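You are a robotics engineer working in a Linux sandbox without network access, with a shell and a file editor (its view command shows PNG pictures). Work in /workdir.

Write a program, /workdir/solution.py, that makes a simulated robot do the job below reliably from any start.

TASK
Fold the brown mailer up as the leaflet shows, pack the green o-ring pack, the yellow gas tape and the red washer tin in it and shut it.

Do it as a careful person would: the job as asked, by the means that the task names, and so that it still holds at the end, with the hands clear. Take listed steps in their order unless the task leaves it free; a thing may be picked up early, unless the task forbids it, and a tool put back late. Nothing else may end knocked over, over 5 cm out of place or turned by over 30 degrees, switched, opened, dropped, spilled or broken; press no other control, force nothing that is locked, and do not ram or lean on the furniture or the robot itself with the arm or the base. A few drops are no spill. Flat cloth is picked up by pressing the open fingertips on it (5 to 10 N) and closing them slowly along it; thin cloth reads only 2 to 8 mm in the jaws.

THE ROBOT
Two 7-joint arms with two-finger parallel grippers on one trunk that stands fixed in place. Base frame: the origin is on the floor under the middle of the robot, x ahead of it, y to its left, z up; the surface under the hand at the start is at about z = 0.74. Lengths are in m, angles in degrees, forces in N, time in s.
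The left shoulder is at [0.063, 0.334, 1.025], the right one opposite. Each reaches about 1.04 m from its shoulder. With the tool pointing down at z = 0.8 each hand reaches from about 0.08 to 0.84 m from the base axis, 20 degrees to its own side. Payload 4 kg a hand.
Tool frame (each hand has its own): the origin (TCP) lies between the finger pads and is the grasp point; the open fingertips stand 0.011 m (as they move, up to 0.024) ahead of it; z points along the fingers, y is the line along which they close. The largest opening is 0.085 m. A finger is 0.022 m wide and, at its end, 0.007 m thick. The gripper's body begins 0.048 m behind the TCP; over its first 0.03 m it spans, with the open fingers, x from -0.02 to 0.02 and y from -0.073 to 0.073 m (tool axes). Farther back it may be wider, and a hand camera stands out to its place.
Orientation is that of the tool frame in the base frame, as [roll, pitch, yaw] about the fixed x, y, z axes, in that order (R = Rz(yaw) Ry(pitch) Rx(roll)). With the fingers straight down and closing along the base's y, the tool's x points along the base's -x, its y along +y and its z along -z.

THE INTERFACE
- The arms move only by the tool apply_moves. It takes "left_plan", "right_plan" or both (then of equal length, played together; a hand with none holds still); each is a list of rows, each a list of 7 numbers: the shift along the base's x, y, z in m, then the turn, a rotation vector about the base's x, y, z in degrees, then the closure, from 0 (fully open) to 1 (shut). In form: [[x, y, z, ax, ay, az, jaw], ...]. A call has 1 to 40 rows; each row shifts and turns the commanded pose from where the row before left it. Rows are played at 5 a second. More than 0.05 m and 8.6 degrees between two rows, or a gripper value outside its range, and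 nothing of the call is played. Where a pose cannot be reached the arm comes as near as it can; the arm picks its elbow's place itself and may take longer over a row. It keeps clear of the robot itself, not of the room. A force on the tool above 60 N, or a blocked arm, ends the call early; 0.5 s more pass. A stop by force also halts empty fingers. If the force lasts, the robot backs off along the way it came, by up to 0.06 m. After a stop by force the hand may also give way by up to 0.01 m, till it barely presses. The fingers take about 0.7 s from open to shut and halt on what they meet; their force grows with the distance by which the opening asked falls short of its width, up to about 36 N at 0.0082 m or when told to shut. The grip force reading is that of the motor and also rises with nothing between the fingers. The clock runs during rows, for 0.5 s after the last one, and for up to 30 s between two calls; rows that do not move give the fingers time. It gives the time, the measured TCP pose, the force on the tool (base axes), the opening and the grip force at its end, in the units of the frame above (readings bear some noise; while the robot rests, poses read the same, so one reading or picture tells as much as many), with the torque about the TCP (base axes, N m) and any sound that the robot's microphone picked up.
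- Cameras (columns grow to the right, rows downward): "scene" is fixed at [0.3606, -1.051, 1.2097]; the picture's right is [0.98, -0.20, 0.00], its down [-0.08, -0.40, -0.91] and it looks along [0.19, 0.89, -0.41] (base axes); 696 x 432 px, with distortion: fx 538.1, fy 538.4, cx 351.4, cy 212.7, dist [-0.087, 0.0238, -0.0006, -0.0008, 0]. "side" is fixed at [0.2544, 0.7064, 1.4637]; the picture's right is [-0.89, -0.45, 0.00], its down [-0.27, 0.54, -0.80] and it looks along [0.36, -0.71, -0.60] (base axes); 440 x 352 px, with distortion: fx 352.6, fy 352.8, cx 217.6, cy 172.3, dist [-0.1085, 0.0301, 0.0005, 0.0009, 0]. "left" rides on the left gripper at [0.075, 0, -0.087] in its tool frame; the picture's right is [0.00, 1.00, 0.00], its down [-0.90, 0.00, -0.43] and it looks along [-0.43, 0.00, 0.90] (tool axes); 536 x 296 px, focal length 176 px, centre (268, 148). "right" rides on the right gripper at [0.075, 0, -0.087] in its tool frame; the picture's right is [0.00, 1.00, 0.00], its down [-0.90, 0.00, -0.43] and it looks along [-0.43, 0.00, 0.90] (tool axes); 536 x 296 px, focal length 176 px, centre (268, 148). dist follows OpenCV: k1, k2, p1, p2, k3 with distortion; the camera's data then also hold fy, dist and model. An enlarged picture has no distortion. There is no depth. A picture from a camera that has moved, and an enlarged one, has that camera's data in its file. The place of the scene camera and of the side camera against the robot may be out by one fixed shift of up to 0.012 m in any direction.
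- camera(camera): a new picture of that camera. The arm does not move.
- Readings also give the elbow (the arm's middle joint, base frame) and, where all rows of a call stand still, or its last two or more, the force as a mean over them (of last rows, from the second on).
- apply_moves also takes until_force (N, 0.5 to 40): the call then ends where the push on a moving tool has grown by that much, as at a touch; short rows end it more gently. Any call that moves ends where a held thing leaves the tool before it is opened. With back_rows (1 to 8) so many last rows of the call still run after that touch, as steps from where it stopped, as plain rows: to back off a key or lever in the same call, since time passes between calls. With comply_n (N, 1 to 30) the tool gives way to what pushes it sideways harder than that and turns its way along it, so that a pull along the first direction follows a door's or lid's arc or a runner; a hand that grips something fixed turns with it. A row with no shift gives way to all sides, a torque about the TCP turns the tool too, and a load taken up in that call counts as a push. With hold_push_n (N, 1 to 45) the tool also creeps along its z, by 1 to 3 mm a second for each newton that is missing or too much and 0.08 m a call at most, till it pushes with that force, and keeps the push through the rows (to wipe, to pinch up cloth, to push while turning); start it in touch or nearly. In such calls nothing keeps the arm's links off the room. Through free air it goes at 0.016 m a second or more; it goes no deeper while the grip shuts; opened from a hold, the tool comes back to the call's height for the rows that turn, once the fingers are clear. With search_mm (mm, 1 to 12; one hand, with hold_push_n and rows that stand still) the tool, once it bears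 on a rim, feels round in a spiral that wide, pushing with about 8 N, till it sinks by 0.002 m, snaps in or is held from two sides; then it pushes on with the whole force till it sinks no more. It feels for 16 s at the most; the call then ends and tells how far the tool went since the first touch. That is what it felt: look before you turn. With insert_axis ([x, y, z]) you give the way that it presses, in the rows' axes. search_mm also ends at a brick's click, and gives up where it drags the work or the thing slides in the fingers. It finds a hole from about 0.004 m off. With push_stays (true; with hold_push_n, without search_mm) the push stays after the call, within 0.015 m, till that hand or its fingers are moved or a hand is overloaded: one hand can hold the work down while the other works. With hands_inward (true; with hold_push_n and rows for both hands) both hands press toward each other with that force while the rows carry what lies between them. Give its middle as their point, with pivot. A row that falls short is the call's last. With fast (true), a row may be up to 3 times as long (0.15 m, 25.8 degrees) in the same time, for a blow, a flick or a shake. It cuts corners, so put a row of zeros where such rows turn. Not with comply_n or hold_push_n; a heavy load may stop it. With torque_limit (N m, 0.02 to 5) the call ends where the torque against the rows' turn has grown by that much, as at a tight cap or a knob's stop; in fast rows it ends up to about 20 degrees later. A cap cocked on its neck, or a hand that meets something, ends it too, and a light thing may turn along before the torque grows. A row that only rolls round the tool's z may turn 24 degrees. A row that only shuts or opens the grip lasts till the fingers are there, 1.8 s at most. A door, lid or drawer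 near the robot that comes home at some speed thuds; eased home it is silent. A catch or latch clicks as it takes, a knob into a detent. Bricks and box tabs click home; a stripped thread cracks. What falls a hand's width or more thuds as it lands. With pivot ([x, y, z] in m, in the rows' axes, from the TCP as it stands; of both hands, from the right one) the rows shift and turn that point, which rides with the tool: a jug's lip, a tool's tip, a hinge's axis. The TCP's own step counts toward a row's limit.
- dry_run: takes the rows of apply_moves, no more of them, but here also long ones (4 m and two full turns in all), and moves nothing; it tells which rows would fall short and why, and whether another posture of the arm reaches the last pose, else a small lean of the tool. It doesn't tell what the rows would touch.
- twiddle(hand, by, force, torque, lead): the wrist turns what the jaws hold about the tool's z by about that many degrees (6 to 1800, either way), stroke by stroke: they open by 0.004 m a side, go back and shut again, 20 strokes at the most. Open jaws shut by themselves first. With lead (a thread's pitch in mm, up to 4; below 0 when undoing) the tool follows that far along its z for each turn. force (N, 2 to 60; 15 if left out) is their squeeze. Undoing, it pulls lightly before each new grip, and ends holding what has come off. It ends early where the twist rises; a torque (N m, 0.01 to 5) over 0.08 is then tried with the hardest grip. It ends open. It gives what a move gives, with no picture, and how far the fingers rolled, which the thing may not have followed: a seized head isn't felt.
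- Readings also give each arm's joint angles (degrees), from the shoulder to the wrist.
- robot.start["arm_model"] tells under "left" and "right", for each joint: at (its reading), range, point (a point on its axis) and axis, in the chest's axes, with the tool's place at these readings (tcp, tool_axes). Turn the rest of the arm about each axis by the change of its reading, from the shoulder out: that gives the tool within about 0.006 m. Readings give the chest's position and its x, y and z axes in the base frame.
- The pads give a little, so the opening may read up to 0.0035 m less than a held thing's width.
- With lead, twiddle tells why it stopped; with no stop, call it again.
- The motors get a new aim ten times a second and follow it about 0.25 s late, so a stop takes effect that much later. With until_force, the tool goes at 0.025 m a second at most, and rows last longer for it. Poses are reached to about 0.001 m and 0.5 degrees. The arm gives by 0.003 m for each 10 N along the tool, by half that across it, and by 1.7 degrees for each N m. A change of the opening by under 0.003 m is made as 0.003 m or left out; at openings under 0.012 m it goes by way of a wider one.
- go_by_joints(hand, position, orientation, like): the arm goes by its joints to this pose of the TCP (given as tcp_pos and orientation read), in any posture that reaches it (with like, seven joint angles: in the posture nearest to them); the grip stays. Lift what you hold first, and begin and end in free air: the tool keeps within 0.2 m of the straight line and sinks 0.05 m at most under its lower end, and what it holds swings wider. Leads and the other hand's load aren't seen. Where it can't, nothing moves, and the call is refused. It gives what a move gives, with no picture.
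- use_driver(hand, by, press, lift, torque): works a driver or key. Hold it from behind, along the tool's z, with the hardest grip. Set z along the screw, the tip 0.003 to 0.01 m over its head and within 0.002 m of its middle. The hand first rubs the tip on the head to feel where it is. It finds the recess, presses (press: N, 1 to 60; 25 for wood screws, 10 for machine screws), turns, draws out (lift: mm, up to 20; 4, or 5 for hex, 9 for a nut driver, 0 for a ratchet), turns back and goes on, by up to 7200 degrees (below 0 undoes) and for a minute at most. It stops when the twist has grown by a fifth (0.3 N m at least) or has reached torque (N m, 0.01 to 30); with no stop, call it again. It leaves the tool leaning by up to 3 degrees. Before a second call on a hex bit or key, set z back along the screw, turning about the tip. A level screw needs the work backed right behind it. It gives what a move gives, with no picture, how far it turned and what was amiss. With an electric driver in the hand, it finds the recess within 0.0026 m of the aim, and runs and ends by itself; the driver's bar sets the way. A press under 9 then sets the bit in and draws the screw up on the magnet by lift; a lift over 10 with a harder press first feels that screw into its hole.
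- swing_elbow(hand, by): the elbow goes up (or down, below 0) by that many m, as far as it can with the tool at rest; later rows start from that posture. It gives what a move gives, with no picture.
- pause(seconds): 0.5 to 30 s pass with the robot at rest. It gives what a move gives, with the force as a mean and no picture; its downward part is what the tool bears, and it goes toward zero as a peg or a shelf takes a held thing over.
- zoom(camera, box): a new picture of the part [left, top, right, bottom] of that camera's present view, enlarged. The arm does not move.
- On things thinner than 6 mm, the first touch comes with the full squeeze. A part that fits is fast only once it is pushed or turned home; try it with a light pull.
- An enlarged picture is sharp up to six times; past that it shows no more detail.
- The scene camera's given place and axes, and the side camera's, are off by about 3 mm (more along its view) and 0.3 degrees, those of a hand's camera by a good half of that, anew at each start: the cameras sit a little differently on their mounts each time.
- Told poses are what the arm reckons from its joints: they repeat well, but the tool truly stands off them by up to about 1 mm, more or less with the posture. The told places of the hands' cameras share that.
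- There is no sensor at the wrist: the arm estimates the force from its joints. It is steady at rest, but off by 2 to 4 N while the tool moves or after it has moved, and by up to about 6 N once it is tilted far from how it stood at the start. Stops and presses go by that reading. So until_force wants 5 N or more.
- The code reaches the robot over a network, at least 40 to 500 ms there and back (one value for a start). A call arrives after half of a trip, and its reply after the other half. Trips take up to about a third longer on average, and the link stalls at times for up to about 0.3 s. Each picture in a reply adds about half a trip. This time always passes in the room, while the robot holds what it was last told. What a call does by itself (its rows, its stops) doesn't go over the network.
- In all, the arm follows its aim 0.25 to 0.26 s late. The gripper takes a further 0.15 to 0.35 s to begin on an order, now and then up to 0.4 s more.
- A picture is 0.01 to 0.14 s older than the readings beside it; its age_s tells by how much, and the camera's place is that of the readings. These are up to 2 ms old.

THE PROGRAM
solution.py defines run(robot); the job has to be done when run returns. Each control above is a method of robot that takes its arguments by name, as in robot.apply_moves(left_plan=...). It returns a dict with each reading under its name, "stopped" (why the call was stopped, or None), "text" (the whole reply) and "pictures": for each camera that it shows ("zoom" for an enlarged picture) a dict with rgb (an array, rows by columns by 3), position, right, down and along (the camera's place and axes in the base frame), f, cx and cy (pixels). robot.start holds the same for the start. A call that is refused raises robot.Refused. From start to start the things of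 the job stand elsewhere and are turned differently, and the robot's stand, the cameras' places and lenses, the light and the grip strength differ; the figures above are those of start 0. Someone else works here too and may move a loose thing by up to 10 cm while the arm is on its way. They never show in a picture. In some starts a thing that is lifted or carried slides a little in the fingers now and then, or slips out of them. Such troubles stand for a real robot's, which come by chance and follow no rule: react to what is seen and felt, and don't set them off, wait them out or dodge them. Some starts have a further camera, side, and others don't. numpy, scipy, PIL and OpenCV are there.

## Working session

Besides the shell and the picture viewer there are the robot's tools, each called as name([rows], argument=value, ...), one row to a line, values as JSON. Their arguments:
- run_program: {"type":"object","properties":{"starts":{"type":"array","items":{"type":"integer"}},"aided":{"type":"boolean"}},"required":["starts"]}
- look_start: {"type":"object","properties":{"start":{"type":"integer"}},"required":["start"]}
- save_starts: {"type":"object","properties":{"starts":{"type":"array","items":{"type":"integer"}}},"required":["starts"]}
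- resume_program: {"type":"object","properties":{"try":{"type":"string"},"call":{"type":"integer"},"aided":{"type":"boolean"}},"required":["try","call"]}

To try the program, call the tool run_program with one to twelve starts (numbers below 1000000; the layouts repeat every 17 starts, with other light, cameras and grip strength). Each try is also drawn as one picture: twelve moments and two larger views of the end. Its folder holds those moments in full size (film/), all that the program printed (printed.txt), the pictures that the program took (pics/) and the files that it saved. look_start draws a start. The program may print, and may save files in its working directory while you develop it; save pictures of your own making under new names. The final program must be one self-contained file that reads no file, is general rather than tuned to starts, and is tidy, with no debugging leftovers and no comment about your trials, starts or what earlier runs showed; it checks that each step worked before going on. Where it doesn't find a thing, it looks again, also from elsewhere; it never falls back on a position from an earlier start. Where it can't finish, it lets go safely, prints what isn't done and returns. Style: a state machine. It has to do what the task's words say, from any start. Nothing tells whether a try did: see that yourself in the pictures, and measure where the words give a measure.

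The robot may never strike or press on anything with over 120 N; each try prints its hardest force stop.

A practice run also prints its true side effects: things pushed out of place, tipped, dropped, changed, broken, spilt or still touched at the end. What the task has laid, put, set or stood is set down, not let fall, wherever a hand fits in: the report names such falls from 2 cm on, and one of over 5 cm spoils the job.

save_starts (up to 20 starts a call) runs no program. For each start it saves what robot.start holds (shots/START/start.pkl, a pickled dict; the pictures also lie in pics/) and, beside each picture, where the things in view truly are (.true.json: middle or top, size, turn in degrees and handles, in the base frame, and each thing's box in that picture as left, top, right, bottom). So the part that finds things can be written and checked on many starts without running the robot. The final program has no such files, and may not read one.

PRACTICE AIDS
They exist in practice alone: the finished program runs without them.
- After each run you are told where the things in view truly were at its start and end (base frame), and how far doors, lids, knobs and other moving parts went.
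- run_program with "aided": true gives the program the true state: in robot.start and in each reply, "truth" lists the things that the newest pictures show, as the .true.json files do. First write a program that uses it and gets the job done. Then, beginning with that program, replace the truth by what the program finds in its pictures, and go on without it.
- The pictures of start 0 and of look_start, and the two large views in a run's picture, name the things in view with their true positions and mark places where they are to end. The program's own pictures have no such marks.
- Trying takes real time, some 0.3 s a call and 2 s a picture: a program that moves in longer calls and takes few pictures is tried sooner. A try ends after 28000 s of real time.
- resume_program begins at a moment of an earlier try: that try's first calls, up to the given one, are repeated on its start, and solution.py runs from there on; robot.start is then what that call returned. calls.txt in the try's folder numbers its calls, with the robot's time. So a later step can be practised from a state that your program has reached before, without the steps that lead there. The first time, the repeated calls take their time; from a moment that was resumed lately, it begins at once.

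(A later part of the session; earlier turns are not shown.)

```bash
cd /workdir; sed -n 261,680p src/e_job.py
```

```text
        """The right hand's pose astride the finished right wall, or drawn back from there."""
        rot = attitude(270, 20, 270)
        return tip_pose(place, RIGHT, vec(94.5, -25, 42) - back * rot[:, 2], rot, gap)

    def hold_wall(self):
        rig, place = self.rig, self.mailer.place
        self.reorient(RIGHT, self.astride_wall(place, 100, 44))
        rig.move(RIGHT, [self.astride_wall(place, back, 44) for back in (170, 50)], rest=0)
        rig.move(RIGHT, [self.astride_wall(place, 0, 44)], step=10, until_force=12)
        rig.grip(RIGHT, 0, rest=5)
        if not 7 < rig.gap(RIGHT) < 13:
            raise Setback("the side wall is not between the fingers")

    def let_go_of_wall(self):
        self.rig.grip(RIGHT, 30)
        self.rig.move(RIGHT, [self.astride_wall(self.mailer.place, 170, 30)])

    def tow(self, goal):
        """Slides the mailer to goal by its finished right wall; what lies in it may shift."""
        start, way = self.mailer.place, self.mailer.place.offset_to(goal)
        self.hold_wall()
        self.rig.move(RIGHT, [self.astride_wall(start.moved(*(share * way)), 0, 0.0)
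                              for share in steps(0, 1, 0.25)], step=12, swing=4, rest=2)
        self.mailer, self.slides = self.mailer.changed(way), 0
        self.note("towed")
        self.let_go_of_wall()

    # ---- finding things and making room

    def survey(self):
        """Finds the blank and the goods, from further places if need be."""
        self.goods = {}
        for shift in LOOKOUT_SHIFTS:
            self.rig.hover({s: lookout(s, shift) for s in SIDES})
            views = [self.rig.view(side) for side in SIDES]
            self.mailer = find_blank(views)
            self.bare, self.clutter = table_map(views)
            for name in GOODS:
                match, place = max((find_good(name, view) for view in views), key=lambda f: f[0])
                if match > 0.65:
                    self.goods[name] = place
            self.note(f"distinct {distinctness(self.mailer, views):.0f}")
            if distinctness(self.mailer, views) > 50 and len(self.goods) == len(GOODS):
                return self.make_room
        raise Setback("the blank or one of the goods is not to be seen")

    def make_room(self):
        """Moves one of the goods out of the way of the blank and the hands, or else the blank."""
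        clutter = self.clutter & (CELLS[..., 0] > 460)
        for place in self.goods.values():
            clutter &= np.linalg.norm(CELLS - place.origin, axis=2) > 60
        stop, swept = way_home(self.mailer.place, clutter)
        room = room_around(swept | work_zone())
        for name, place in self.goods.items():
            if room[cell_of(place)] < radius_of(name) + 5:
                self.attempt(f"move the {name} aside", 5)
                self.put_aside(name, room)
                self.park(*SIDES)
                return self.survey
        if is_near(self.mailer.place, HOME):
            return self.calibrate
        self.attempt("square the blank to the robot", 16)
        self.drag(stop, 115)
        return self.survey

    def calibrate(self):
        """Looks at the flat blank from opposite sides to learn how the cameras are mounted."""
        self.park(*SIDES)
        views = self.close_views()
        for side in SIDES:
            across = tip_pose(HOME, side, (170, 100, 300), attitude(0, 0, 90))
            self.reorient(side, across)
            self.rig.move(side, [across], rest=2)
            views += self.close_views([side])
        self.mailer = refine(search_place(self.mailer, views, 10, 2), views)
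        if support(self.mailer, views).mean() < 0.45:
            return self.survey
        self.mailer = refine(self.mailer, views, mounts=list(self.rig.mounts.values()))
        return self.lift_ears

    # ---- handling the goods

    def reachable(self, side, poses):
        """Whether the arm reaches the first pose, and from that posture comes close to the others."""
        arm = self.rig.arms[side]
        joints, miss = arm.posture(poses[0])
        if miss > 1.5:
            return False
        for last, pose in zip(poses, poses[1:]):
            spin = turn_between(last.rot, pose.rot)
            for share in (0.25, 0.5, 0.75, 1):
                between = Pose(last.pos + share * (pose.pos - last.pos), turn(spin, share) @ last.rot, 0)
                joints, miss, _ = arm.solve(between, joints, 20, elbow_up=0.1)
                if miss > 10:
                    return False
        return True

    def choose_grip(self, name, side, leans, widths, onward):
        """The handiest grip on one of the goods from which onward(grip) can be reached."""
        place, good = self.goods[name], GOODS[name]
        others = [(other.origin, radius_of(n)) for n, other in self.goods.items() if n != name]
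        edges = self.mailer.locate(MARKS.panel, MARKS.point)
        walls = edges[edges[:, 2] > TABLE + 30, None, :2]
        options = []
        for width in widths:
            if name == PACK:
                headings = place.yaw + 90 * (width == good.length) + vec(0, 180)
            else:
                headings = np.arange(0, 360, 20)
            for heading in headings:
                frame = Place(place.x, place.y, heading)
                fingers = frame.to_base([(0, s * (width / 2 + 13), 0) for s in (1, -1)])
                hand = frame.to_base([(0, 73, 0), (0, 40, 0), (0, -40, 0), (0, -73, 0), (60, 0, 0), (100, 0, 0)])
                room = min([np.linalg.norm(walls - hand[:, :2], axis=2).min(initial=32) - 20]
                           + [np.linalg.norm(fingers - p, axis=1).min() - r - 12 for p, r in others])
                for lean in leans:
                    grip = tip_pose(frame, RIGHT, (0, 0, 3.5 + abs(lean) / 8), attitude(0, lean, 0), width)
                    cost = abs(wrap(heading - 180)) / 30 + 20 * leans.index(lean) - 3 * room
                    options.append((cost, len(options), grip))
        for _, _, grip in sorted(options):
            if self.reachable(side, [raised(grip, 70), grip, *onward(grip)]):
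                return grip
        return None

    def pick(self, name, side, leans, widths, onward):
        """Looks at one of the goods from close above, grips it and returns that grip."""
        rig = self.rig
        for _ in range(4):
            grip, believed = self.choose_grip(name, side, leans, widths, onward), self.goods[name]
            if grip is None:
                return None
            wide = min(grip.gap + 18, OPEN)
            self.reorient(side, raised(grip, 70)._replace(gap=OPEN))
            rig.move(side, [rig.arms[side].drawn_in(raised(grip, 160)._replace(gap=OPEN))], rest=0)
            for height in (70, 32):
                rig.move(side, [raised(grip, height)._replace(gap=OPEN)], rest=2)
                match, place = find_good(name, rig.view(side))
                self.note(f"{name} {match:.2f}")
                if match < 0.6:
                    raise Setback(f"the {name} is not where it was")
                self.goods[name] = place
                off = believed.offset_to(place)
                off[2] = wrap(2 * off[2]) / 2
                if np.hypot(*off[:2]) > 20 or abs(off[2]) > 15:
                    rig.move(side, [rig.arms[side].drawn_in(raised(rig.aim[side], 100))])
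                    break
                grip = Pose(grip.pos + vec(*off[:2], 0), turn(Z, off[2]) @ grip.rot, grip.gap)
                believed = place
            else:
                rig.move(side, [raised(grip, 24)._replace(gap=wide)], rest=2)
                rig.move(side, [grip._replace(gap=wide)], step=6, until_force=12)
                if rig.pose(side).pos[2] > grip.pos[2] + 3:
                    raise Setback(f"a finger came down on the {name}")
                rig.grip(side, grip.gap - 5, rest=5)
                self.load = name, side, grip
                self.note("gripped", side)
                return grip
        raise Setback(f"the {name} does not stay in its place")

    def carry(self, name, side, poses, **options):
        """Moves the hand that holds one of the goods, and checks that it still does."""
        gap = self.rig.aim[side].gap
        self.rig.move(side, [pose._replace(gap=gap) for pose in poses], carrying=True, **options)
        self.note("carried", side)
        if self.rig.gap(side) < gap + 1.5:
            raise Setback(f"the {name} is not in the hand")

    def set_down(self, name, side, pose):
        """Lowers one of the goods till it rests on something, at pose, and releases it."""
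        rig = self.rig
        self.carry(name, side, [raised(pose, 24)], step=15, until_force=12)
        if rig.pose(side).pos[2] < pose.pos[2] + 28:
            self.carry(name, side, [raised(pose, -2)], step=4, until_force=6)
        if rig.pose(side).pos[2] > pose.pos[2] + 20:
            raise Setback(f"something is in the way of the {name}")
        rig.grip(side, min(pose.gap + 7, OPEN))
        self.load = None
        self.note("set down", side)

    def put_aside(self, name, room):
        """Moves one of the goods, just above the table, to the nearest place with enough room."""
        place, size = self.goods[name], radius_of(name)
        side = RIGHT if place.y < 0 else LEFT
        reach = np.linalg.norm((CELLS - self.rig.arms[side].points[1])[..., :2], axis=2)
        lack = (np.maximum(size + 25 - room, 0) + 3 * np.maximum(size + 20 - room_around(~self.bare), 0)
                + np.maximum(np.abs(reach - 520) - 130, 0) + np.maximum(side * CELLS[..., 1] + 150, 0))
        for other, there in self.goods.items():
            if other != name:
                lack += 2 * np.maximum(size + radius_of(other) + 35
                                       - np.linalg.norm(CELLS - there.origin, axis=2), 0)
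        cost = 10 * lack + np.linalg.norm(CELLS - place.origin, axis=2)
        spot = CELLS[np.unravel_index(cost.argmin(), cost.shape)]

        def onward(grip):
            return [raised(grip, 22), raised(grip._replace(pos=grip.pos + spot - self.goods[name].origin), 22)]

        grip = self.pick(name, side, (0, 18, -18), {GOODS[name].width, GOODS[name].length}, onward)
        if grip is None:
            raise GiveUp(f"the {name} is out of reach")
        way = onward(grip)
        self.carry(name, side, way[:1], step=10)
        self.carry(name, side, way[1:], step=25)
        self.set_down(name, side, raised(way[1], -22))
        self.rig.move(side, [raised(self.rig.aim[side], 120)])
        self.goods[name] = Place(*spot[:2], self.goods[name].yaw)

    # ---- folding the tray

    def pad_lift(self, side, end, hinge, edge, v, top, camera):
        """Bends a panel that lies flat up by top: the pad of the outer, open finger presses on
        its cut edge, towards the crease at u = hinge, and takes it along by friction."""
        rig = self.rig
        outer = np.sign(attitude(0, 0, camera)[0, 1])

        def pad(u, w, lean=5):
            return self.tip(side, (u, v, w), attitude(0, lean, camera), OPEN, outer, end)

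        def swung(angle, radius):
            c, s = np.multiply(cos_sin(angle), np.interp(angle, (20, 58), (1, 0.9)))
            return pad(hinge + radius * c, table + radius * s, np.interp(angle, (8, 45), (5, 28)))

        self.reorient(side, pad(edge + 14, 80))
        rig.move(side, [pad(edge + 14, 80), pad(edge + 14, 6)])
        rig.move(side, [pad(edge + 14, -4)], step=2, rest=0, until_force=5)
        table = rig.pose(side).pos[2] - pad(0, 0).pos[2] - 0.2
        along, radius = side * self.mailer.place.axes[:, 0], edge - hinge - 5
        rig.move(side, [pad(edge + 14, table)])
        for inward in (-1, 5, 11, 17):
            rig.move(side, [pad(edge - inward, table)], step=3)
            if rig.lag(side) @ along > 3:
                break
        else:
            raise Setback("the edge of the card is not to be felt")
        self.note(f"preload {table:.1f} {inward}", side)
        self.mailer = self.mailer.changed((rig.lag(side) @ along - inward) * along)
        rig.move(side, [swung(angle, radius) for angle in (0, 2, 4, 6, 8, 10, *steps(10, top, 4))])
        self.note("lifted", side)
        rig.move(side, [swung(top, 1.1 * radius + 17), swung(top - 25, 1.1 * radius + 40)], step=15)
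        rig.move(side, [raised(rig.aim[side], 40)], rest=0)

    def lift_ears(self):
        """Bends the right ears up a little: they are the handles of the front and back walls."""
        bends = self.mailer.bends
        ends = [end for end in (BACK, FRONT)
                if bends[f"{END[end]} wall"] < 20 and bends[f"right {END[end]} ear"] < 22]
        if not ends:
            return self.raise_walls
        self.attempt("lift the ears off the table", 6)
        self.square_up()
        self.hold_floor(LEFT, (20, 0), 90, OPEN, 25)
        for end in ends:
            self.expect(f"right {END[end]} ear", 36, 0, 70)
            self.pad_lift(RIGHT, end, 95, 150, 88, 77, 90 * end)
        self.let_go_of_floor(LEFT)
        self.look()
        return self.lift_ears

    def raise_walls(self):
        """Pinches a wall's ear and bends the wall far over, so that it springs back to upright."""
        rig, bends = self.rig, self.mailer.bends
        ends = [end for end in (BACK, FRONT) if bends[f"{END[end]} wall"] < 70]
        if not ends:
            return self.fold_ears
        end, name = ends[0], END[ends[0]]
        wall, ear = bends[f"{name} wall"], bends[f"right {name} ear"]
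        if wall < 20 and ear < 22:
            return self.lift_ears
        if wall < 20:
            ear = max(ear, 35)
        self.attempt(f"raise the {name} wall", 4)
        self.square_up(0.6 if end == FRONT else 1.5)

        def pinch(angle, gap=0.0, out=0.0):
            tilt = ear if angle == wall else np.interp(angle, (0, 60, 90, 125, 140, 150, 160, 170),
                                                       (min(ear, 40), 18, 5, -8, -18, -36, -55, -70))
            along, up, _ = ear_axes(angle, tilt)
            rot = np.c_[up, np.cross(-along, up), -along]
            rot = turn(rot[:, 1], -22) @ rot
            point = EAR_ROOT + (28 + out) * along + 34 * up
            return self.tip(RIGHT, point, rot, gap, end=end)

        outside = raised(pinch(wall, 26, 100), 80)
        self.reorient(RIGHT, outside, flipped=True)
        rig.move(RIGHT, [outside, pinch(wall, 26, 45)], rest=0)
        rig.move(RIGHT, [pinch(wall, 26)], step=20)
        rig.grip(RIGHT, 0, rest=5)
        self.note("pinched", RIGHT)
        if not 1.5 < rig.gap(RIGHT) < 4.5:
            self.expect(f"right {name} ear", ear, -50, 70)
            raise Setback(f"the right {name} ear is not between the fingers")
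        self.expect(f"{name} wall", 90, 0, 120)
        for side in SIDES:
            self.expect(f"{HAND[side]} {name} ear", -10, -50, 50)
        if end == FRONT:
            self.expect("back wall", 84, 60, 104)
        reached = wall
        for goal in (140, 150, 155, 160, 165):
            rig.move(RIGHT, [pinch(angle) for angle in steps(reached, goal, 5)], rest=2)
            reached = goal
            if rig.read(RIGHT, "ft_force")[2] > 20:
                break
        self.note(f"over {reached}", RIGHT)
        rig.move(RIGHT, [pinch(angle) for angle in steps(reached, 92, 5)], rest=2)
        rig.grip(RIGHT, 22)
        rig.move(RIGHT, [pinch(92, 22, 60), raised(pinch(92, 22, 130), 120)])
        self.look()
        return self.raise_walls

    def fold_ears(self):
        """Sweeps the ears of one side far inwards, so that they spring back to square."""
        rig = self.rig
        least = {side: 74 if self.tries[f"fold the {HAND[side]} ears in"] < 2 else 55 for side in SIDES}
        todo = [(side, end) for side in SIDES for end in (FRONT, BACK)
                if self.mailer.bends[f"{HAND[side]} {END[end]} ear"] < least[side]]
        if not todo:
            return self.straighten_walls
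        side, reach_in = todo[0][0], attitude(0, 50, 270)
        self.attempt(f"fold the {HAND[side]} ears in", 4)
        self.square_up()
        self.hold_floor(-side, (17, -1), 270, OPEN, 25)
        self.reorient(side, self.tip(side, (235, -115, 130), reach_in))
        rig.move(side, [self.tip(side, (235, -60, 130), reach_in)], rest=0)
        for end in [end for s, end in todo if s == side]:
            name = f"{HAND[side]} {END[end]} ear"
            wall, first = self.mailer.bends[f"{END[end]} wall"], -35

            def behind(angle, off=0):
                along, up, inward = ear_axes(wall, angle)
                off += HALF + np.abs(cos_sin(angle)) @ (11, 4.5)
                point = (EAR_ROOT + 38 * along + 13 * up - off * inward) * (1, end, 1)
                swerve = np.interp(angle, (90, 150), (0, -12)) if end == BACK else 0
                return self.tip(side, point, attitude(swerve, 50, 270))

            self.expect(name, 87, -40, 110)
            self.expect(f"{END[end]} wall", wall - 4, 60, 104)
            rig.move(side, [self.tip(side, (200, 115 * end, 50), reach_in),
                            self.tip(side, (175, 115 * end, 20), reach_in), behind(first, 6)])
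            self.note("behind", side)
            rig.move(side, [behind(angle) for angle in steps(first, 170, 10)], step=10)
            self.note("swept", side)
            rig.move(side, [behind(angle) for angle in steps(170, 80, 10)]
                     + [self.tip(side, (135, 20 * end, 25), reach_in),
                        self.tip(side, (190, 20 * end, 35), reach_in)], step=20)
        rig.move(side, [self.tip(side, (250, 0, 150), reach_in)])
        self.let_go_of_floor(-side)
        self.look()
        return self.fold_ears

    def straighten_walls(self):
        """Pushes the front and the back wall upright again, for the sides to fit between them."""
        rig, what = self.rig, "stand the front and back walls upright"
        least = np.interp(self.tries[what], (0, 1, 2), (87.5, 83, 78))
        ends = [end for end in (FRONT, BACK) if self.mailer.bends[f"{END[end]} wall"] < least]
        if not ends:
            return self.roll_sides
        top = 92 + 3 * self.attempt(what, 4)
        self.square_up(1)
        self.hold_floor(LEFT, (20, -12), 270, OPEN, 20)
        for end in ends:
            rot = attitude(10, 70, 90) if end == BACK else attitude(-20, 45, 270)
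            name = f"{END[end]} wall"
            first = min(self.mailer.bends[name] - 5, 70)

            def outside(angle, off=0, u=78):
                c, s = cos_sin(angle)
                return self.tip(RIGHT, (u, end * (59 + 52 * c + (10.4 + off) * s),
                                        HALF + 52 * s - (10 + off) * c), rot)

            away = [self.tip(RIGHT, (230, 120 * end, 150), rot), self.tip(RIGHT, (170, 120 * end, 70), rot)]
            self.expect(name, 90, 60, 104)
            self.reorient(RIGHT, away[0])
            rig.move(RIGHT, away + [outside(first, 8, 110), outside(first, 8), outside(first)])
            rig.move(RIGHT, [outside(85), outside(top)], step=4, rest=3)
            self.note("nudged", RIGHT)
            rig.move(RIGHT, [outside(85), outside(75)], step=5)
            rig.move(RIGHT, away[::-1])
        self.let_go_of_floor(LEFT)
        self.look()
        return self.straighten_walls

    def roll_sides(self):
        """Raises a side, rolls its inner wall over the ears and presses its tabs into the slots."""
        for hand in HAND.values():
            if self.mailer.bends[f"{hand} outer"] < 78:
                self.fixed = [name for name in self.fixed if not name.startswith(hand)]
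        todo = [side for side in SIDES if f"{HAND[side]} inner" not in self.fixed]
        if not todo:
            self.mailer.bends.update({"front wall": 90.0, "back wall": 90.0})
            self.fixed += ["front wall", "back wall"]
            return self.pack
        side = todo[0]
        outer, top, inner = (f"{HAND[side]} {part}" for part in ("outer", "top", "inner"))
        self.attempt(f"lock the {HAND[side]} side wall", 4)
        self.square_up()
        self.hold_floor(-side, (60, -13), 0, 0.0, 30)
        self.lift_side(side)
        rolled = self.mailer.bends[inner] > 45
        self.expect(outer, 51, 0, 96)
        self.expect(inner, 77, -20, 100)
        self.mailer.bends[top] = 33
        clicks = self.rig.clicks
        try:
            self.roll_over(side, rolled)
            self.press_tabs(side, clicks + 2)
        finally:
            if self.rig.clicks > clicks:
                parts = [outer, top, inner] + [f"{HAND[side]} {end} ear" for end in END.values()]
                self.mailer.bends.update(dict.fromkeys(parts, 90.0))
                self.fixed += parts
                del self.unsure[inner]
        self.let_go_of_floor(-side)
        self.look()
        return self.roll_sides

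    def lift_side(self, side):
        """Lifts a side till a finger fits under it."""
        names = outer, top, inner = [f"{HAND[side]} {part}" for part in ("outer", "top", "inner")]
        while self.mailer.bends[outer] < 30:
            slopes = np.cumsum([self.mailer.bends[name] for name in names])
            kinked = slopes[2] - slopes[0] > 40
```

```bash
cd /workdir; sed -n 681,1079p src/e_job.py
```

```text
            if not kinked and cos_sin(slopes)[1] @ (69, 7, 66) > 25:
                return
            self.attempt(f"lift the {HAND[side]} side off the table", 8)
            self.expect(outer, 38 if kinked else 15, 0, 60 if kinked else 40)
            self.expect(inner, 20 if kinked else 3, 0, 100 if kinked else 30)
            self.mailer.bends[top] = 0.0
            if kinked:
                self.pull_straight(side, slopes[0], slopes[2])
            else:
                self.pad_lift(side, BACK, 98, 240, -8, 58, 270)
            felt = self.mailer.place
            self.look([side])
            self.mailer.place = felt

    def pull_straight(self, side, outer, inner):
        """Pinches an inner wall that has bent up alone, at these slopes, and pulls the side up by it."""
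        rig = self.rig

        def pinch(outer, inner, gap=0.0, out=0.0):
            u, w = (98, HALF) + np.array(cos_sin([outer, inner])) @ (74, 38 + out)
            return self.tip(side, (u, -8, w), attitude(0, np.clip(90 - inner, -5, 50), 270), gap)

        above = raised(pinch(outer, inner, 56, 50), 50)
        self.reorient(side, above)
        rig.move(side, [above, pinch(outer, inner, 56, 50), pinch(outer, inner, 56)], step=20)
        rig.grip(side, 0, rest=5)
        self.note("pinched", side)
        if not 1.5 < rig.gap(side) < 5:
            raise Setback(f"the {HAND[side]} inner wall is not between the fingers")
        rig.move(side, [pinch(*slopes) for slopes in np.linspace((outer, inner), (75, 70), 10)]
                 + [pinch(*slopes) for slopes in np.linspace((75, 70), (40, 60), 5)], step=10)
        self.note("pulled", side)
        rig.grip(side, 30)
        rig.move(side, [pinch(40, 60, 30, 70)])

    def roll_over(self, side, rolled):
        """Brings a lifted side upright and its inner wall down, till the fingers are astride."""
        rig, finger = self.rig, np.sign(attitude(0, 0, 270)[0, 1])

        def under(u, w, lean, gap=OPEN):
            return self.tip(side, (u, -8, w), attitude(0, lean, 270), gap, finger)

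        def over(u, w, gap):
            return self.tip(side, (u, -8, w), attitude(0, 0, 270), gap, -finger)

        self.reorient(side, under(255, 75, 35))
        if rolled:
            rig.move(side, [under(255, 75, 35), under(200, 35, 62), under(165, 35, 62)])
            rig.move(side, [under(120, 48, 60), under(101, 50, 55), under(101, 50, 20, 60),
                            under(101, 48, 0, 47)], step=8, swing=5, rest=2)
        else:
            angles = np.arange(16, 105, 8)
            rig.move(side, [under(255, 75, 35), under(255, 11, 64)], rest=0)
            rig.move(side, [under(204, 12, 64)] + [under(98 + 95 * c, HALF + 95 * s, min(60 + angle / 2.5, 70))
                                                   for angle, c, s in zip(angles, *cos_sin(angles))], step=15)
            self.note("raised", side)
            rig.move(side, [under(75, 94, 70, gap) for gap in steps(OPEN, 0, 12)], rest=2)
            rig.move(side, [under(66, 93, 50, 0), under(60, 90, 25, 0), under(58, 84, 0, 0)], step=10)
            self.note("over", side)
            rig.move(side, [over(58, 84, gap) for gap in steps(0, 70, 10)], rest=2)
            rig.move(side, [over(54, 68, 64), over(54, 58, 52), over(56, 48, 47)], step=5, rest=2)
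        self.note("level", side)
        rig.move(side, [over(60, 40, 42), under(102, 28, 0, 38)], step=5)
        self.note("down", side)

    def press_tabs(self, side, clicks):
        """Leans the hand so that its palm bears on the rolled wall, and squeezes that till it clicks."""
        rig = self.rig

        def astride(w, gap, u=94.2):
            return self.tip(side, (u, 10, w), attitude(270, 26, 270), gap)

        rig.move(side, [astride(18, gap, 102 - gap / 2) for gap in (38, 32, 26, 20)] + [astride(18, 15)],
                 step=10, swing=5, rest=3)
        self.note("low", side)
        for w in (4, 1, -1, -3, -5, -7):
            home = rig.clicks >= clicks
            rig.move(side, [astride(w, 15)], step=4, rest=2)
            self.note(f"palm {w}", side)
            if home:
                break
            if rig.clicks < clicks and rig.read(side, "ft_force")[2] < 33:
                rig.grip(side, 0, rest=5)
                self.note("shut", side)
                rig.grip(side, 15, rest=6)
        rig.grip(side, 28)
        rig.move(side, [astride(30, 28)], step=10, rest=0)
        rig.move(side, [astride(150, 28)])

    # ---- packing

    def find_goods(self, name):
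        """Looks for one of the goods on the table and in the mailer, from further places if need be."""
        self.park(*SIDES)
        for shift in LOOKOUT_SHIFTS:
            self.rig.hover({s: lookout(s, shift) for s in SIDES})
            views = [self.rig.view(side) for side in SIDES]
            for other in GOODS:
                match, place = max((find_good(other, view) for view in views), key=lambda f: f[0])
                if match > 0.65:
                    self.goods[other] = place
                    name = None if other == name else name
            if name is None:
                return
        raise Setback(f"the {name} is not to be seen")

    def is_inside(self, place):
        return np.all(np.abs(self.mailer.place.from_base(place.origin)) < (90, 58, 1))

    def spot_of(self, name):
        return self.mailer.place.from_base(self.goods[name].origin)[:2]

    def berth(self, name, side, grip):
        """The pose in which grip sets one of the goods down at its place in the mailer:
        square to the mailer, as far as that arm's wrist can roll."""
        place = self.mailer.place
        heading = np.degrees(np.arctan2(grip.rot[1, 0], grip.rot[0, 0]))
        spot = place.to_base((*BERTHS[name], grip.pos[2] - TABLE + CARD))
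        spin = turn(Z, 180 + side * max(side * wrap(place.yaw + 90), 0) - heading)
        return Pose(spot + spin @ (grip.pos - self.goods[name].origin) * (1, 1, 0), spin @ grip.rot, grip.gap)

    def pack(self):
        """Carries the next of the goods, low over the table, to the mailer and sets it down in it."""
        rig, todo = self.rig, [name for name in GOODS if name not in self.packed]
        if not todo:
            return self.crease_right_wing
        name = todo[0]
        self.attempt(f"pack the {name}", 5)
        self.square_up(1)
        self.find_goods(name)
        if self.is_inside(self.goods[name]):
            self.packed.append(name)
            return self.stow
        side = RIGHT if self.spot_of(name)[0] > 0 else LEFT

        def onward(grip):
            berth = self.berth(name, side, grip)
            u, v, _ = self.mailer.place.from_base(berth.pos)
            beside = [berth._replace(pos=berth.pos + self.mailer.place.axes @ (side * out - u, -30 - v, height))
                      for out, height in ((280, 28), (190, 28), (175, 100), (side * u, 100))]
            return [raised(grip, 30), *beside, raised(berth, 90), berth]

        grip = self.pick(name, side, [0 if name == PACK else 20], [GOODS[name].length], onward)
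        if grip is None:
            self.put_aside(name, room_around(work_zone()))
            return self.pack
        way = onward(grip)
        self.carry(name, side, way[:1], step=10)
        self.carry(name, side, way[1:3], step=25, swing=5)
        self.carry(name, side, way[3:6], step=25, rest=2)
        match, place = find_good(name, rig.view(side), CARD + 90)
        self.note(f"in hand {match:.2f} {place and self.mailer.place.from_base(place.origin)}", side)
        if match > 0.6 and np.linalg.norm(self.mailer.place.from_base(place.origin)[:2] - BERTHS[name]) > 11:
            raise Setback(f"the {name} has shifted in the fingers")
        self.set_down(name, side, way[6])
        rig.move(side, [raised(rig.aim[side], 110)])
        return self.stow

    def stow(self):
        """Looks into the mailer to see what lies where in it."""
        self.look()
        peer = self.tip(RIGHT, (0, -8, 150), attitude(0, 0, 270))
        self.reorient(RIGHT, peer)
        self.rig.move(RIGHT, [raised(peer, 60), peer], rest=2)
        view = self.rig.view(RIGHT)
        for name in GOODS:
            match, place = find_good(name, view, CARD)
            if match > 0.5 and self.is_inside(place):
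                self.goods[name] = place
                self.note(f"in box {name[:3]} {match:.2f} {self.spot_of(name)}")
                if name not in self.packed:
                    self.packed.append(name)
        if TAPE in self.packed and TIN not in self.packed and 0 < self.spot_of(TAPE)[0] < 36:
            return self.push_tape_aside
        if len(self.packed) == len(GOODS) and self.slides < (3 if self.spot_of(PACK)[1] < -22 else 1):
            return self.slide_pack_back
        return self.pack

    def push_tape_aside(self):
        """Pushes the tape to the right, for the fingers that bring the tin."""
        rig, (u, v) = self.rig, self.spot_of(TAPE)

        def beside(u, w):
            return self.tip(RIGHT, (u, v, w), attitude(270, 20, 270))

        self.attempt("push the tape aside", 3)
        rig.move(RIGHT, [beside(u - 42, 110)])
        rig.move(RIGHT, [beside(u - 42, 9)], step=10, until_force=10)
        rig.move(RIGHT, [beside(9, 9), beside(0, 9), beside(0, 110)], step=10)
        return self.stow

    def slide_pack_back(self):
        """Slides the pack up to the round goods, to leave room for the tuck behind the front wall."""
        rig, (u, v), length = self.rig, self.spot_of(PACK), GOODS[PACK].length

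        def around(v, height, gap):
            pose = self.tip(RIGHT, (u, v, CARD + 5 + height), attitude(0, 0, 270), length)
            return pose._replace(gap=gap)

        self.slides += 1
        rig.move(RIGHT, [around(v, 110, OPEN), around(v, 24, OPEN)])
        rig.move(RIGHT, [around(v, 0, OPEN)], step=6, until_force=12)
        if rig.pose(RIGHT).pos[2] < around(v, 3, OPEN).pos[2]:
            rig.grip(RIGHT, length - 5, rest=5)
            rig.move(RIGHT, [around(-15, 0, length - 5)], step=3, rest=2)
            self.note("pushed", RIGHT)
            rig.grip(RIGHT, length + 9)
        rig.move(RIGHT, [raised(rig.aim[RIGHT], 110)])
        return self.stow

    # ---- the lid

    def on_lid(self, side, opening, point, rot, gap, pad=0):
        """A pose in the frame of the lid that stands open by opening. point is (u, how far off the
        inner face, how far from the hinge) for the inner (pad 1) or outer (-1) finger or between."""
        swing = turn(X, 90 - opening)
        return self.tip(side, LID_HINGE + swing @ (vec(1, -1, 1) * point), swing @ rot, gap,
                        -pad * np.sign(rot[1, 1]))

    def opening(self):
        return 180 - self.mailer.bends["back wall"] - self.mailer.bends["lid"]

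    def hold_lid(self, side):
        """Pinches the lid from above, past the tuck that is still flat, and holds it upright."""
        rig, opening, rot = self.rig, self.opening(), attitude(0, 0, 0)
        above = self.on_lid(side, opening, (LID_GRIP, 0, 208), attitude(0, 22, 0), 60)
        self.park(-side)
        self.reorient(side, above)
        rig.move(side, [above, self.on_lid(side, opening, (LID_GRIP, 0, 108), rot, 60)])
        rig.grip(side, 0, rest=5)
        if not 1.5 < rig.gap(side) < 8:
            raise Setback("the lid is not between the fingers")
        rig.move(side, [self.on_lid(side, 90, (LID_GRIP, 0, 108), rot, 0.0)], step=5)
        self.note("held", side)

    def let_go_of_lid(self, side):
        self.rig.grip(side, 30)
        self.rig.move(side, [self.on_lid(side, 90, (LID_GRIP, 0, height), attitude(0, lean, 0), 30)
                             for height, lean in ((150, 12), (200, 26))], rest=0)

    def sweep_wing(self, side, opening, last, shut):
        """Comes in from the side behind a wing and sweeps it round to the angle last; returns that
        way. Of an open hand one finger does it, and past square the other backs the lid."""
        def at(u, off, up, gap):
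            return self.on_lid(side, opening, (u, off, WING_HEIGHT + up), WING_GRIP, 0.0 if shut else gap, 1)

        way = [at(230, -35, 40, OPEN), at(170, -35, 0, OPEN)]
        for angle in steps(-45, last, 10):
            beyond, off = flap_sweep(angle, np.interp(angle, (90, 150), (40, 36)), shut)
            way.append(at(87 + beyond, off, 0, np.interp(angle, (70, 110), (OPEN, off + 4))))
        self.expect(f"{HAND[side]} wing", 85, -10, 112)
        if np.linalg.norm(self.rig.aim[side].pos - way[0].pos) > 80:
            self.reorient(side, way[0])
        self.rig.move(side, way, rest=2)
        self.note("swept", side)
        return way

    def crease_wing(self, side, opening):
        self.rig.move(side, self.sweep_wing(side, opening, 130, shut=True)[::-1])

    def clamp_wing(self, side, opening):
        """Sweeps a creased wing right round and clamps it flat on the lid."""
        rig = self.rig
        self.sweep_wing(side, opening, 150, shut=False)
        rig.move(side, [self.on_lid(side, opening, (55, HALF, WING_HEIGHT), WING_GRIP, gap)
                        for gap in (20, 10, 0)], rest=4)
        self.note("clamped", side)
        if not 5 < rig.gap(side) < 12:
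            raise Setback(f"the {HAND[side]} wing is not clamped to the lid")

    def release_wing(self, side, opening):
        """Lets a clamped wing rise against the opening finger, and draws the hand out."""
        angles = (160, 150, 135, 120, 105, 90)
        path = [((87 + 21 * c, 21 * s + HALF, WING_HEIGHT), 21 * s + 4.5) for c, s in zip(*cos_sin(angles))]
        path += [((110, 22, WING_HEIGHT), 27), ((190, 22, WING_HEIGHT + 20), 27)]
        self.rig.move(side, [self.on_lid(side, opening, point, WING_GRIP, gap, 1) for point, gap in path], step=10)
        self.note("released", side)

    def crease_tuck(self):
        """With the shut right hand, folds the tuck of the upright lid far down and lets it rise."""
        def at(off, height, lean):
            return self.on_lid(RIGHT, 90, (-5, off, height), attitude(0, lean, 0), 0.0)

        way = [at(-25, 200, 26)]
        for angle in range(-20, 151, 10):
            beyond, off = flap_sweep(angle, 42, shut=True)
            way.append(at(off, 114 + beyond, np.interp(angle, (-20, 40), (22, 0))))
        self.expect("tuck", 85, -10, 120)
        self.reorient(RIGHT, way[0])
        self.rig.move(RIGHT, [raised(way[0], 20)] + way, rest=2)
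        self.note("tuck flat", RIGHT)
        self.rig.move(RIGHT, way[:8:-1] + [at(30, 200, 15)])

    def crease_right_wing(self):
        """Bends the right wing part of the way, as long as a hand can hold the lid from above."""
        what, bends = "crease the right wing", self.mailer.bends
        if bends["right wing"] > (40 if self.tries[what] < 2 else 20) or bends["tuck"] > 25:
            return self.gather_flaps
        self.attempt(what, 3)
        self.square_up(1)
        self.hold_lid(LEFT)
        self.crease_wing(RIGHT, 90)
        self.let_go_of_lid(LEFT)
        self.look()
        return self.crease_right_wing

    def gather_flaps(self):
        """Creases the other flaps of the lid, and ends with each hand clamping a wing flat on it."""
        self.attempt("fold the flaps of the lid in", 6)
        self.square_up(1.2)
        if self.mailer.bends["tuck"] < 25:
            if not self.slides:
                return self.stow
            self.hold_lid(RIGHT)
            self.crease_wing(LEFT, 90)
            self.clamp_wing(LEFT, 90)
            self.let_go_of_lid(RIGHT)
        elif self.opening() < 75:
            raise GiveUp("the lid hangs too low to take its wings again")
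        else:
            opening = self.opening()
            self.hold_wall()
            self.clamp_wing(LEFT, opening)
            self.rig.move(LEFT, [self.on_lid(LEFT, angle, (55, HALF, WING_HEIGHT), WING_GRIP, 0.0)
                                 for angle in np.linspace(opening, 90, 6)])
            self.let_go_of_wall()
        while True:
            self.expect("lid", 1, -10, 10)
            self.expect("left wing", 172, 170, 174)
            try:
                self.look([RIGHT])
            finally:
                self.expect("left wing", 100, -10, 112)
            if self.mailer.bends["tuck"] > 70:
                break
            self.attempt("crease the tuck", 4)
            self.crease_tuck()
        self.clamp_wing(RIGHT, 90)
        return self.shut_lid

    def shut_lid(self):
        """Lowers the lid, with the tuck held in till it is behind the front wall, and presses it home."""
        rig = self.rig

        def clamp(side, opening):
            return raised(self.on_lid(side, opening, (55, HALF, WING_HEIGHT), WING_GRIP, 0.0), -4)

        def astride(opening, gap, along=55):
            return self.on_lid(RIGHT, opening, (15, -HALF, along), turn(X, -52) @ attitude(0, 0, 180), gap, -1)

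        def flat(opening, off=-HALF):
            return self.on_lid(RIGHT, opening, (15, off, 55), turn(X, opening - 90) @ attitude(0, 0, 180), OPEN, -1)

        self.attempt("shut the lid", 3)
        self.expect("lid", 25, -10, 94)
        for name in FLAPS:
            self.expect(name, 90, 60, 112)
        rig.move_both({s: [clamp(s, opening) for opening in steps(90, 38, 4)] for s in SIDES}, step=20, swing=5)
        self.note("lowered", *SIDES)
        self.release_wing(RIGHT, 38)
        above = raised(astride(38, OPEN, 76), 80)
        rig.move(RIGHT, [above._replace(pos=above.pos + self.mailer.place.axes @ (140, 0, 20))])
        rig.move(RIGHT, [above, astride(38, OPEN, 76), astride(38, 70, 76), astride(38, OPEN)])
        rig.move(RIGHT, [astride(38, gap) for gap in (75, 65, 58, 52)], rest=3)
        self.note("tucked", RIGHT)
        rig.move_both({RIGHT: [astride(opening, 52) for opening in steps(38, 28, 2)],
                       LEFT: [clamp(LEFT, opening) for opening in steps(38, 28, 2)]}, rest=2)
        self.note("inside", *SIDES)
        self.release_wing(LEFT, 28)
        rig.move(RIGHT, [astride(25, 52), astride(22, 52)] + [astride(22, gap) for gap in (60, 72, OPEN)], rest=2)
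        self.note("eased", RIGHT)
        rig.move(RIGHT, [flat(opening) for opening in (18, 14, 10, 5)], step=8, rest=2)
        rig.move(RIGHT, [flat(0, 16)], step=2, until_force=15)
        self.note(f"pressed {rig.pose(RIGHT).pos[2] - flat(0).pos[2]:.1f}", RIGHT)
        proud = rig.pose(RIGHT).pos[2] - flat(0).pos[2]
        rig.move(RIGHT, [flat(0, -110)], step=20)
        self.mailer.bends.update({"left wing": 101.0, "right wing": 101.0, "tuck": 90.0})
        self.fixed += FLAPS
        self.unsure = {}
        self.expect("lid", 90, 30, 94)
        self.look()
        if proud > 1 or self.opening() > 8:
            raise GiveUp("the lid does not stay shut")
        return None


def run(robot):
    job = Job(robot)
    state = job.survey
    try:
        while state:
            state = job.step(state)
        print("The mailer is folded, packed and shut.")
    except Exception as reason:
        print(f"Stopped: {reason}. Not done: {', '.join(job.undone())}.")
        try:
            job.let_go()
        except Setback as setback:
            print(f"The hands could not be parked: {setback}")
```

```bash
cd /workdir; wc -l dev/c1.py dev/c2.py dev/c3.py dev/debug.py dev/s.py; cat dev/c2.py; echo ------; cat dev/debug.py; echo -----; cat dev/s.py; ls runs | tail -12
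```

```text
   20 dev/c1.py
   41 dev/c2.py
   21 dev/c3.py
  107 dev/debug.py
   15 dev/s.py
  204 total
"""find_good under colour casts, with the new reference against the old"""
exec(open('/workdir/dev/c1.py').read().split("if __name__")[0])
from multiprocessing import Pool
def t_old(logs,shown):
    red,green,blue=cv2.split(logs); return cv2.split(np.dstack([red-green,green-blue,green])-ref_old(logs,shown))
def t_new(logs,shown):
    red, green, blue = cv2.split(logs)
    values = np.dstack([red - green, green - blue, green])
    wood = shown
    if wood.any():
        wood = wood & (green > np.percentile(green[wood], 80) - 0.9)
        wood = wood & (red - blue > np.percentile((red - blue)[wood], 75) - 0.35)
    return cv2.split(values - np.median(values[wood if wood.any() else ...].reshape(-1, 3), 0))
CASTS={'none':(1,1,1),'cyan':(.66,1,1.22),'warm':(1.2,1,.65),'mag':(1.1,.8,1.1),'green':(.8,1.1,.8),'dark':(.5,.5,.5),'bright':(1.35,1.35,1.35)}
def one(f):
    global tints
    cv2.setNumThreads(1)
    p=pickle.load(open(f,'rb'))
    if p['f']>180 or p['n']<3: return []
    out=[]
    for name in GOODS:
        t=p['truth'].get(name)
        if not t: continue
        c=np.array(t['centre'])*1000; floor=0 if c[2]<749.5 else c[2]-748
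        tints=t_old; v=View(p['side'],p,p['mount'],p['blockers']); m0,pl=find_good(name,v,floor)
        if m0<0.7 or np.hypot(pl.x-c[0],pl.y-c[1])>12: continue
        tints=t_new; row=[]
        for g in CASTS.values():
            v=View(p['side'],{**p,'rgb':np.clip(p['rgb']*np.array(g),0,255)},p['mount'],p['blockers']); m,q=find_good(name,v,floor)
            row.append((m,np.hypot(q.x-pl.x,q.y-pl.y) if q else 99))
        out.append((f,name,m0,np.array(row)))
    return out
if __name__=='__main__':
    fs=sorted(glob.glob('/workdir/runs/06[01]_*/v*.pkl'))
    with Pool(os.cpu_count()) as P: R=sum(P.map(one,fs,8),[])
    for name in GOODS:
        A=np.array([r[3] for r in R if r[1]==name]); print(name,len(A))
        for k,c in enumerate(CASTS): print('  ',c,'miss',int(np.sum(A[:,k,0]<0.65)),'p5 match %.2f'%np.percentile(A[:,k,0],5),'shift>3:',int(np.sum((A[:,k,1]>3)&(A[:,k,0]>=.65))))
    tints=t_new
    for n in (4,13,16,44,47,565,576,583,593,603,610,624,639,650,672):
        v=mk(f'/workdir/runs/063_start1014/pics/{n:03d}_right.png'); print(n,[round(find_good(g,v,CARD*(n>620))[0],2) for g in GOODS])
------

# ======== dev hooks
import pickle, time, base64, traceback
from PIL import Image
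np.set_printoptions(precision=1,suppress=True,linewidth=200)
_log=open('log.txt','w')
def print(*a): _log.write(' '.join(' '.join(str(x) for x in a).split())+'\n'); _log.flush()
class D: n=0; fresh={}; things={}; k=0; t0=time.time(); views=[]
TN={'outer':'outer wall','top':'wall top','inner':'inner wall','wing':'lid wing'}
def tname(n):
    p=n.split(); return 'tuck flap' if n=='tuck' else (p[0]+' '+TN[p[1]] if p[-1] in TN else n)
def short(n): return ''.join(w[0] for w in n.split()) if ' ' in n else n
_call=Rig.call
def call(self,name,**k):
    D.n+=1
    try: r=_call(self,name,**k)
    except Setback: D.n-=1; raise
    if 'truth' in r: D.fresh={t['name'].replace('brown mailer ',''):t for t in r['truth']}; D.things.update(D.fresh); D.seen={**(D.seen if name in('zoom','camera') else {}),**D.fresh}
    x=[l[:170] for l in r['text'].split('\n') if l.startswith(('stopped','heard')) and 'by as much as was asked' not in l or 'out of reach' in l]
    if x: print(f'#{D.n} {name}',x)
    return r
Rig.call=call
_view=Rig.view
def view(self,side,around=None):
    v=_view(self,side,around); D.k+=1
    pickle.dump(dict(side=side,rgb=np.uint8(np.exp(v.logs)-11.5),position=v.eye/1000,right=v.axes[:,0],down=v.axes[:,1],along=v.axes[:,2],f=v.focal,cx=v.centre[0]+.5,cy=v.centre[1]+.5,blockers=v.blockers,mount=v.mount.copy(),truth=dict(D.fresh),things=dict(D.things),n=D.n),open(f'v{D.n:03d}.pkl','wb'))
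    return v
Rig.view=view
def true_place(T=None):
    T=T or D.fresh; m=T.get('brown mailer')
    if not m: return None
    P=Place(m['centre'][0]*1000,m['centre'][1]*1000,m['yaw']); a=[(0,0)]; b=[(P.x,P.y)]
    for n,f in (('front wall',(0,-59)),('back wall',(0,59)),('right outer wall',(98,0)),('left outer wall',(-98,0))):
        if n in T: a.append(f); b.append(np.array(T[n]['pivot'][:2])*1000)
    for sd,h in HAND.items():
        if h+' inner wall' in T and abs(T.get(h+' outer wall',{'now':9})['now'])<0.5 and abs(T.get(h+' wall top',{'now':0})['now'])<1: a.append((174*sd,0)); b.append(np.array(T[h+' inner wall']['pivot'][:2])*1000)
    a=np.array(a,float)@[1,1j]; b=np.array(b)@[1,1j]
    z=np.sum(np.conj(a-a.mean())*(b-b.mean()))+100**2*np.exp(1j*np.radians(m['yaw'])); z/=abs(z); c=b.mean()-z*a.mean()
    return Place(c.real,c.imag,np.degrees(np.angle(z)))
def report(job,tag,hands=()):
    o=f'#{D.n} {tag}'+(f' t={job.rig.reading["t"]:.0f}' if '->' in tag else '')
    for s in hands: o+=f' {HAND[s][0].upper()} lag={job.rig.lag(s)@HOME.axes} F={(job.rig.read(s,"ft_force")@HOME.axes).round().astype(int)} g={job.rig.gap(s):.1f}'
    tp=true_place()
    if job.mailer:
        looked='look' in tag or '->' in tag
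        if looked: o+=f' at={HOME.offset_to(job.mailer.place).round()}'
        if tp and (looked or np.abs(tp.offset_to(job.mailer.place)).max()>2): o+=f' err={tp.offset_to(job.mailer.place)}'
        for n in NAMES[1:]:
            t=D.seen.get(tname(n)) if 'look' in tag else D.fresh.get(tname(n)); e=job.mailer.bends[n]
            if 'look' in tag:
                if t and (abs(t['now']-e)>3 or n in job.unsure): o+=f' {short(n)}={e:.0f}/{t["now"]:.0f}'+'!'*int(abs(t['now']-e)>4)
                elif n in job.unsure: o+=f' {short(n)}={e:.0f}/?'
            elif t and abs(t['now']-D.last.get(n,0))>1.5: o+=f' {short(n)}={t["now"]:.0f}'
            if t: D.last[n]=t['now']
    if 'brown mailer' in D.fresh and D.fresh['brown mailer']['centre'][2]>0.7425: o+=' z=%.0f'%(D.fresh['brown mailer']['centre'][2]*1000-741)
    if tp and len(job.packed)==3 and PACK in D.fresh: o+=' pv=%.0f'%tp.from_base(np.array(D.fresh[PACK]['centre'])*1000)[1]
    if tp and any(k in tag for k in('set down','pushed','in box','in hand','END')): o+=' true:'+' '.join(n[:3]+str(tp.from_base(np.array(D.fresh[n]['centre'])*1000).round()) for n in GOODS if n in D.fresh)
    print(o)
D.last={}; D.seen={}
def goods_err(job):
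    return ' '.join(f'{n[:3]}@{p.x:.0f},{p.y:.0f}'+(' e=%s'%(Place(*np.array(D.things[n]['centre'][:2])*1000,D.things[n]['yaw']).offset_to(p)[:2]) if n in D.things else '') for n,p in job.goods.items())
def checkpoint(job,state):
    keep={k:v for k,v in vars(job).items() if k not in('rig','load')}
    def flat(x):
        if isinstance(x,Place): return ('Place',x.x,x.y,x.yaw)
        if isinstance(x,Mailer): return ('Mailer',flat(x.place),x.bends)
        if isinstance(x,Pose): return ('Pose',*x)
        if isinstance(x,Counter): return x
        if isinstance(x,dict): return {k:flat(v) for k,v in x.items()}
        if callable(x): return ('Method',x.__name__)
        return x
    pickle.dump(dict(job=flat(keep),state=state.__name__,aim=flat(job.rig.aim),mounts=job.rig.mounts,model=D.model,n=D.n),open(f'c{D.n:03d}.pkl','wb'))
def restore(robot,c):
    def back(x):
        if isinstance(x,Counter): return x
        if isinstance(x,dict): return {k:back(v) for k,v in x.items()}
        if isinstance(x,tuple) and x and isinstance(x[0],str):
            if x[0]=='Place': return Place(*x[1:])
            if x[0]=='Mailer': return Mailer(back(x[1]),x[2])
            if x[0]=='Pose': return Pose(*x[1:])
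            if x[0]=='Method': return getattr(job,x[1])
        return x
    robot.start['arm_model']=c['model']; D.n=c['n']
    if 'left_tcp_pos' not in robot.start: robot.start.update(robot.pause(seconds=0.5)); D.n+=1
    job=Job(robot); vars(job).update(back(c['job'])); job.rig.aim=back(c['aim']); job.rig.mounts=c['mounts']
    job.tries=Counter(job.tries); job.load=None
    return job,getattr(job,globals().get('FROM') or c['state'])
def snap(job,name,half=250,cam="scene",at=(0,0,70)):
    if not hasattr(D,cam): setattr(D,cam,job.rig.call('camera',camera=cam)['pictures'][cam])
    c=getattr(D,cam); d=job.mailer.place.to_base(at)/1000-c['position']; z=d@c['along']; H,W=c['rgb'].shape[:2]
    x,y=c['cx']+c['f']*(d@c['right'])/z,c['cy']+c['f']*(d@c['down'])/z; w=half/1000*c['f']/z
    Image.fromarray(job.rig.call('zoom',camera=cam,box=[int(t) for t in(max(0,x-w),max(0,y-w*H/W),min(W,x+w),min(H,y+w*H/W))])['pictures']['zoom']['rgb']).save(name+'.png')
def note(self,tag,*sides): report(self,'  '+tag,sides)
Job.note=note
RESUME=None; UNTIL=()
def run(robot):
    try:
        if RESUME: job,state=restore(robot,pickle.loads(base64.b64decode(RESUME)))
        else: job=Job(robot); state=job.survey
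        D.model=robot.start['arm_model']; D.job=job
        while state and state.__name__ not in UNTIL:
            name=state.__name__
            state=job.step(state) if hasattr(job,'step') else state()
            report(job,name+' -> '+(state.__name__ if state else 'END'))
            if name=='survey': print('   ',goods_err(job))
            if state: checkpoint(job,state)
    except Exception: print(traceback.format_exc()[-900:])
-----
"""s.py RUN: one line per start: states with repeats, setbacks, end"""
import sys,glob,re,itertools
for d in sorted(glob.glob('/workdir/runs/'+sys.argv[1]+'_*'),key=lambda d:int(d.split('start')[1])):
    try: L=open(d+'/log.txt').read().split('\n')
    except OSError: L=open(d+'/printed.txt').read().split('\n')
    st=[m.group(1) for l in L if (m:=re.match(r'#\d+ (\w+) ->',l))]
    print(d.split('_')[-1],' '.join(k[:5]+(str(n) if (n:=len(list(g)))>1 else '') for k,g in itertools.groupby(s for s in st if s!='survey')))
    last=''; seen=[]
    for l in L:
        if l.startswith('#'): last=l.split()[0]
        if l.startswith(('Setback','Stopped','The ')):
            seen.append(l)
            if seen.count(l)<3: print('   ',last,l[:150])
        if l.startswith('Traceback'): print('   ',last,l[-130:])
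        if 'END' in l: print('   ',l[:170])
062_start1009
063_start1010
063_start1011
063_start1012
063_start1013
063_start1014
063_start1015
063_start1016
063_start1017
064_start1016
065_start1016
069_start1016
```

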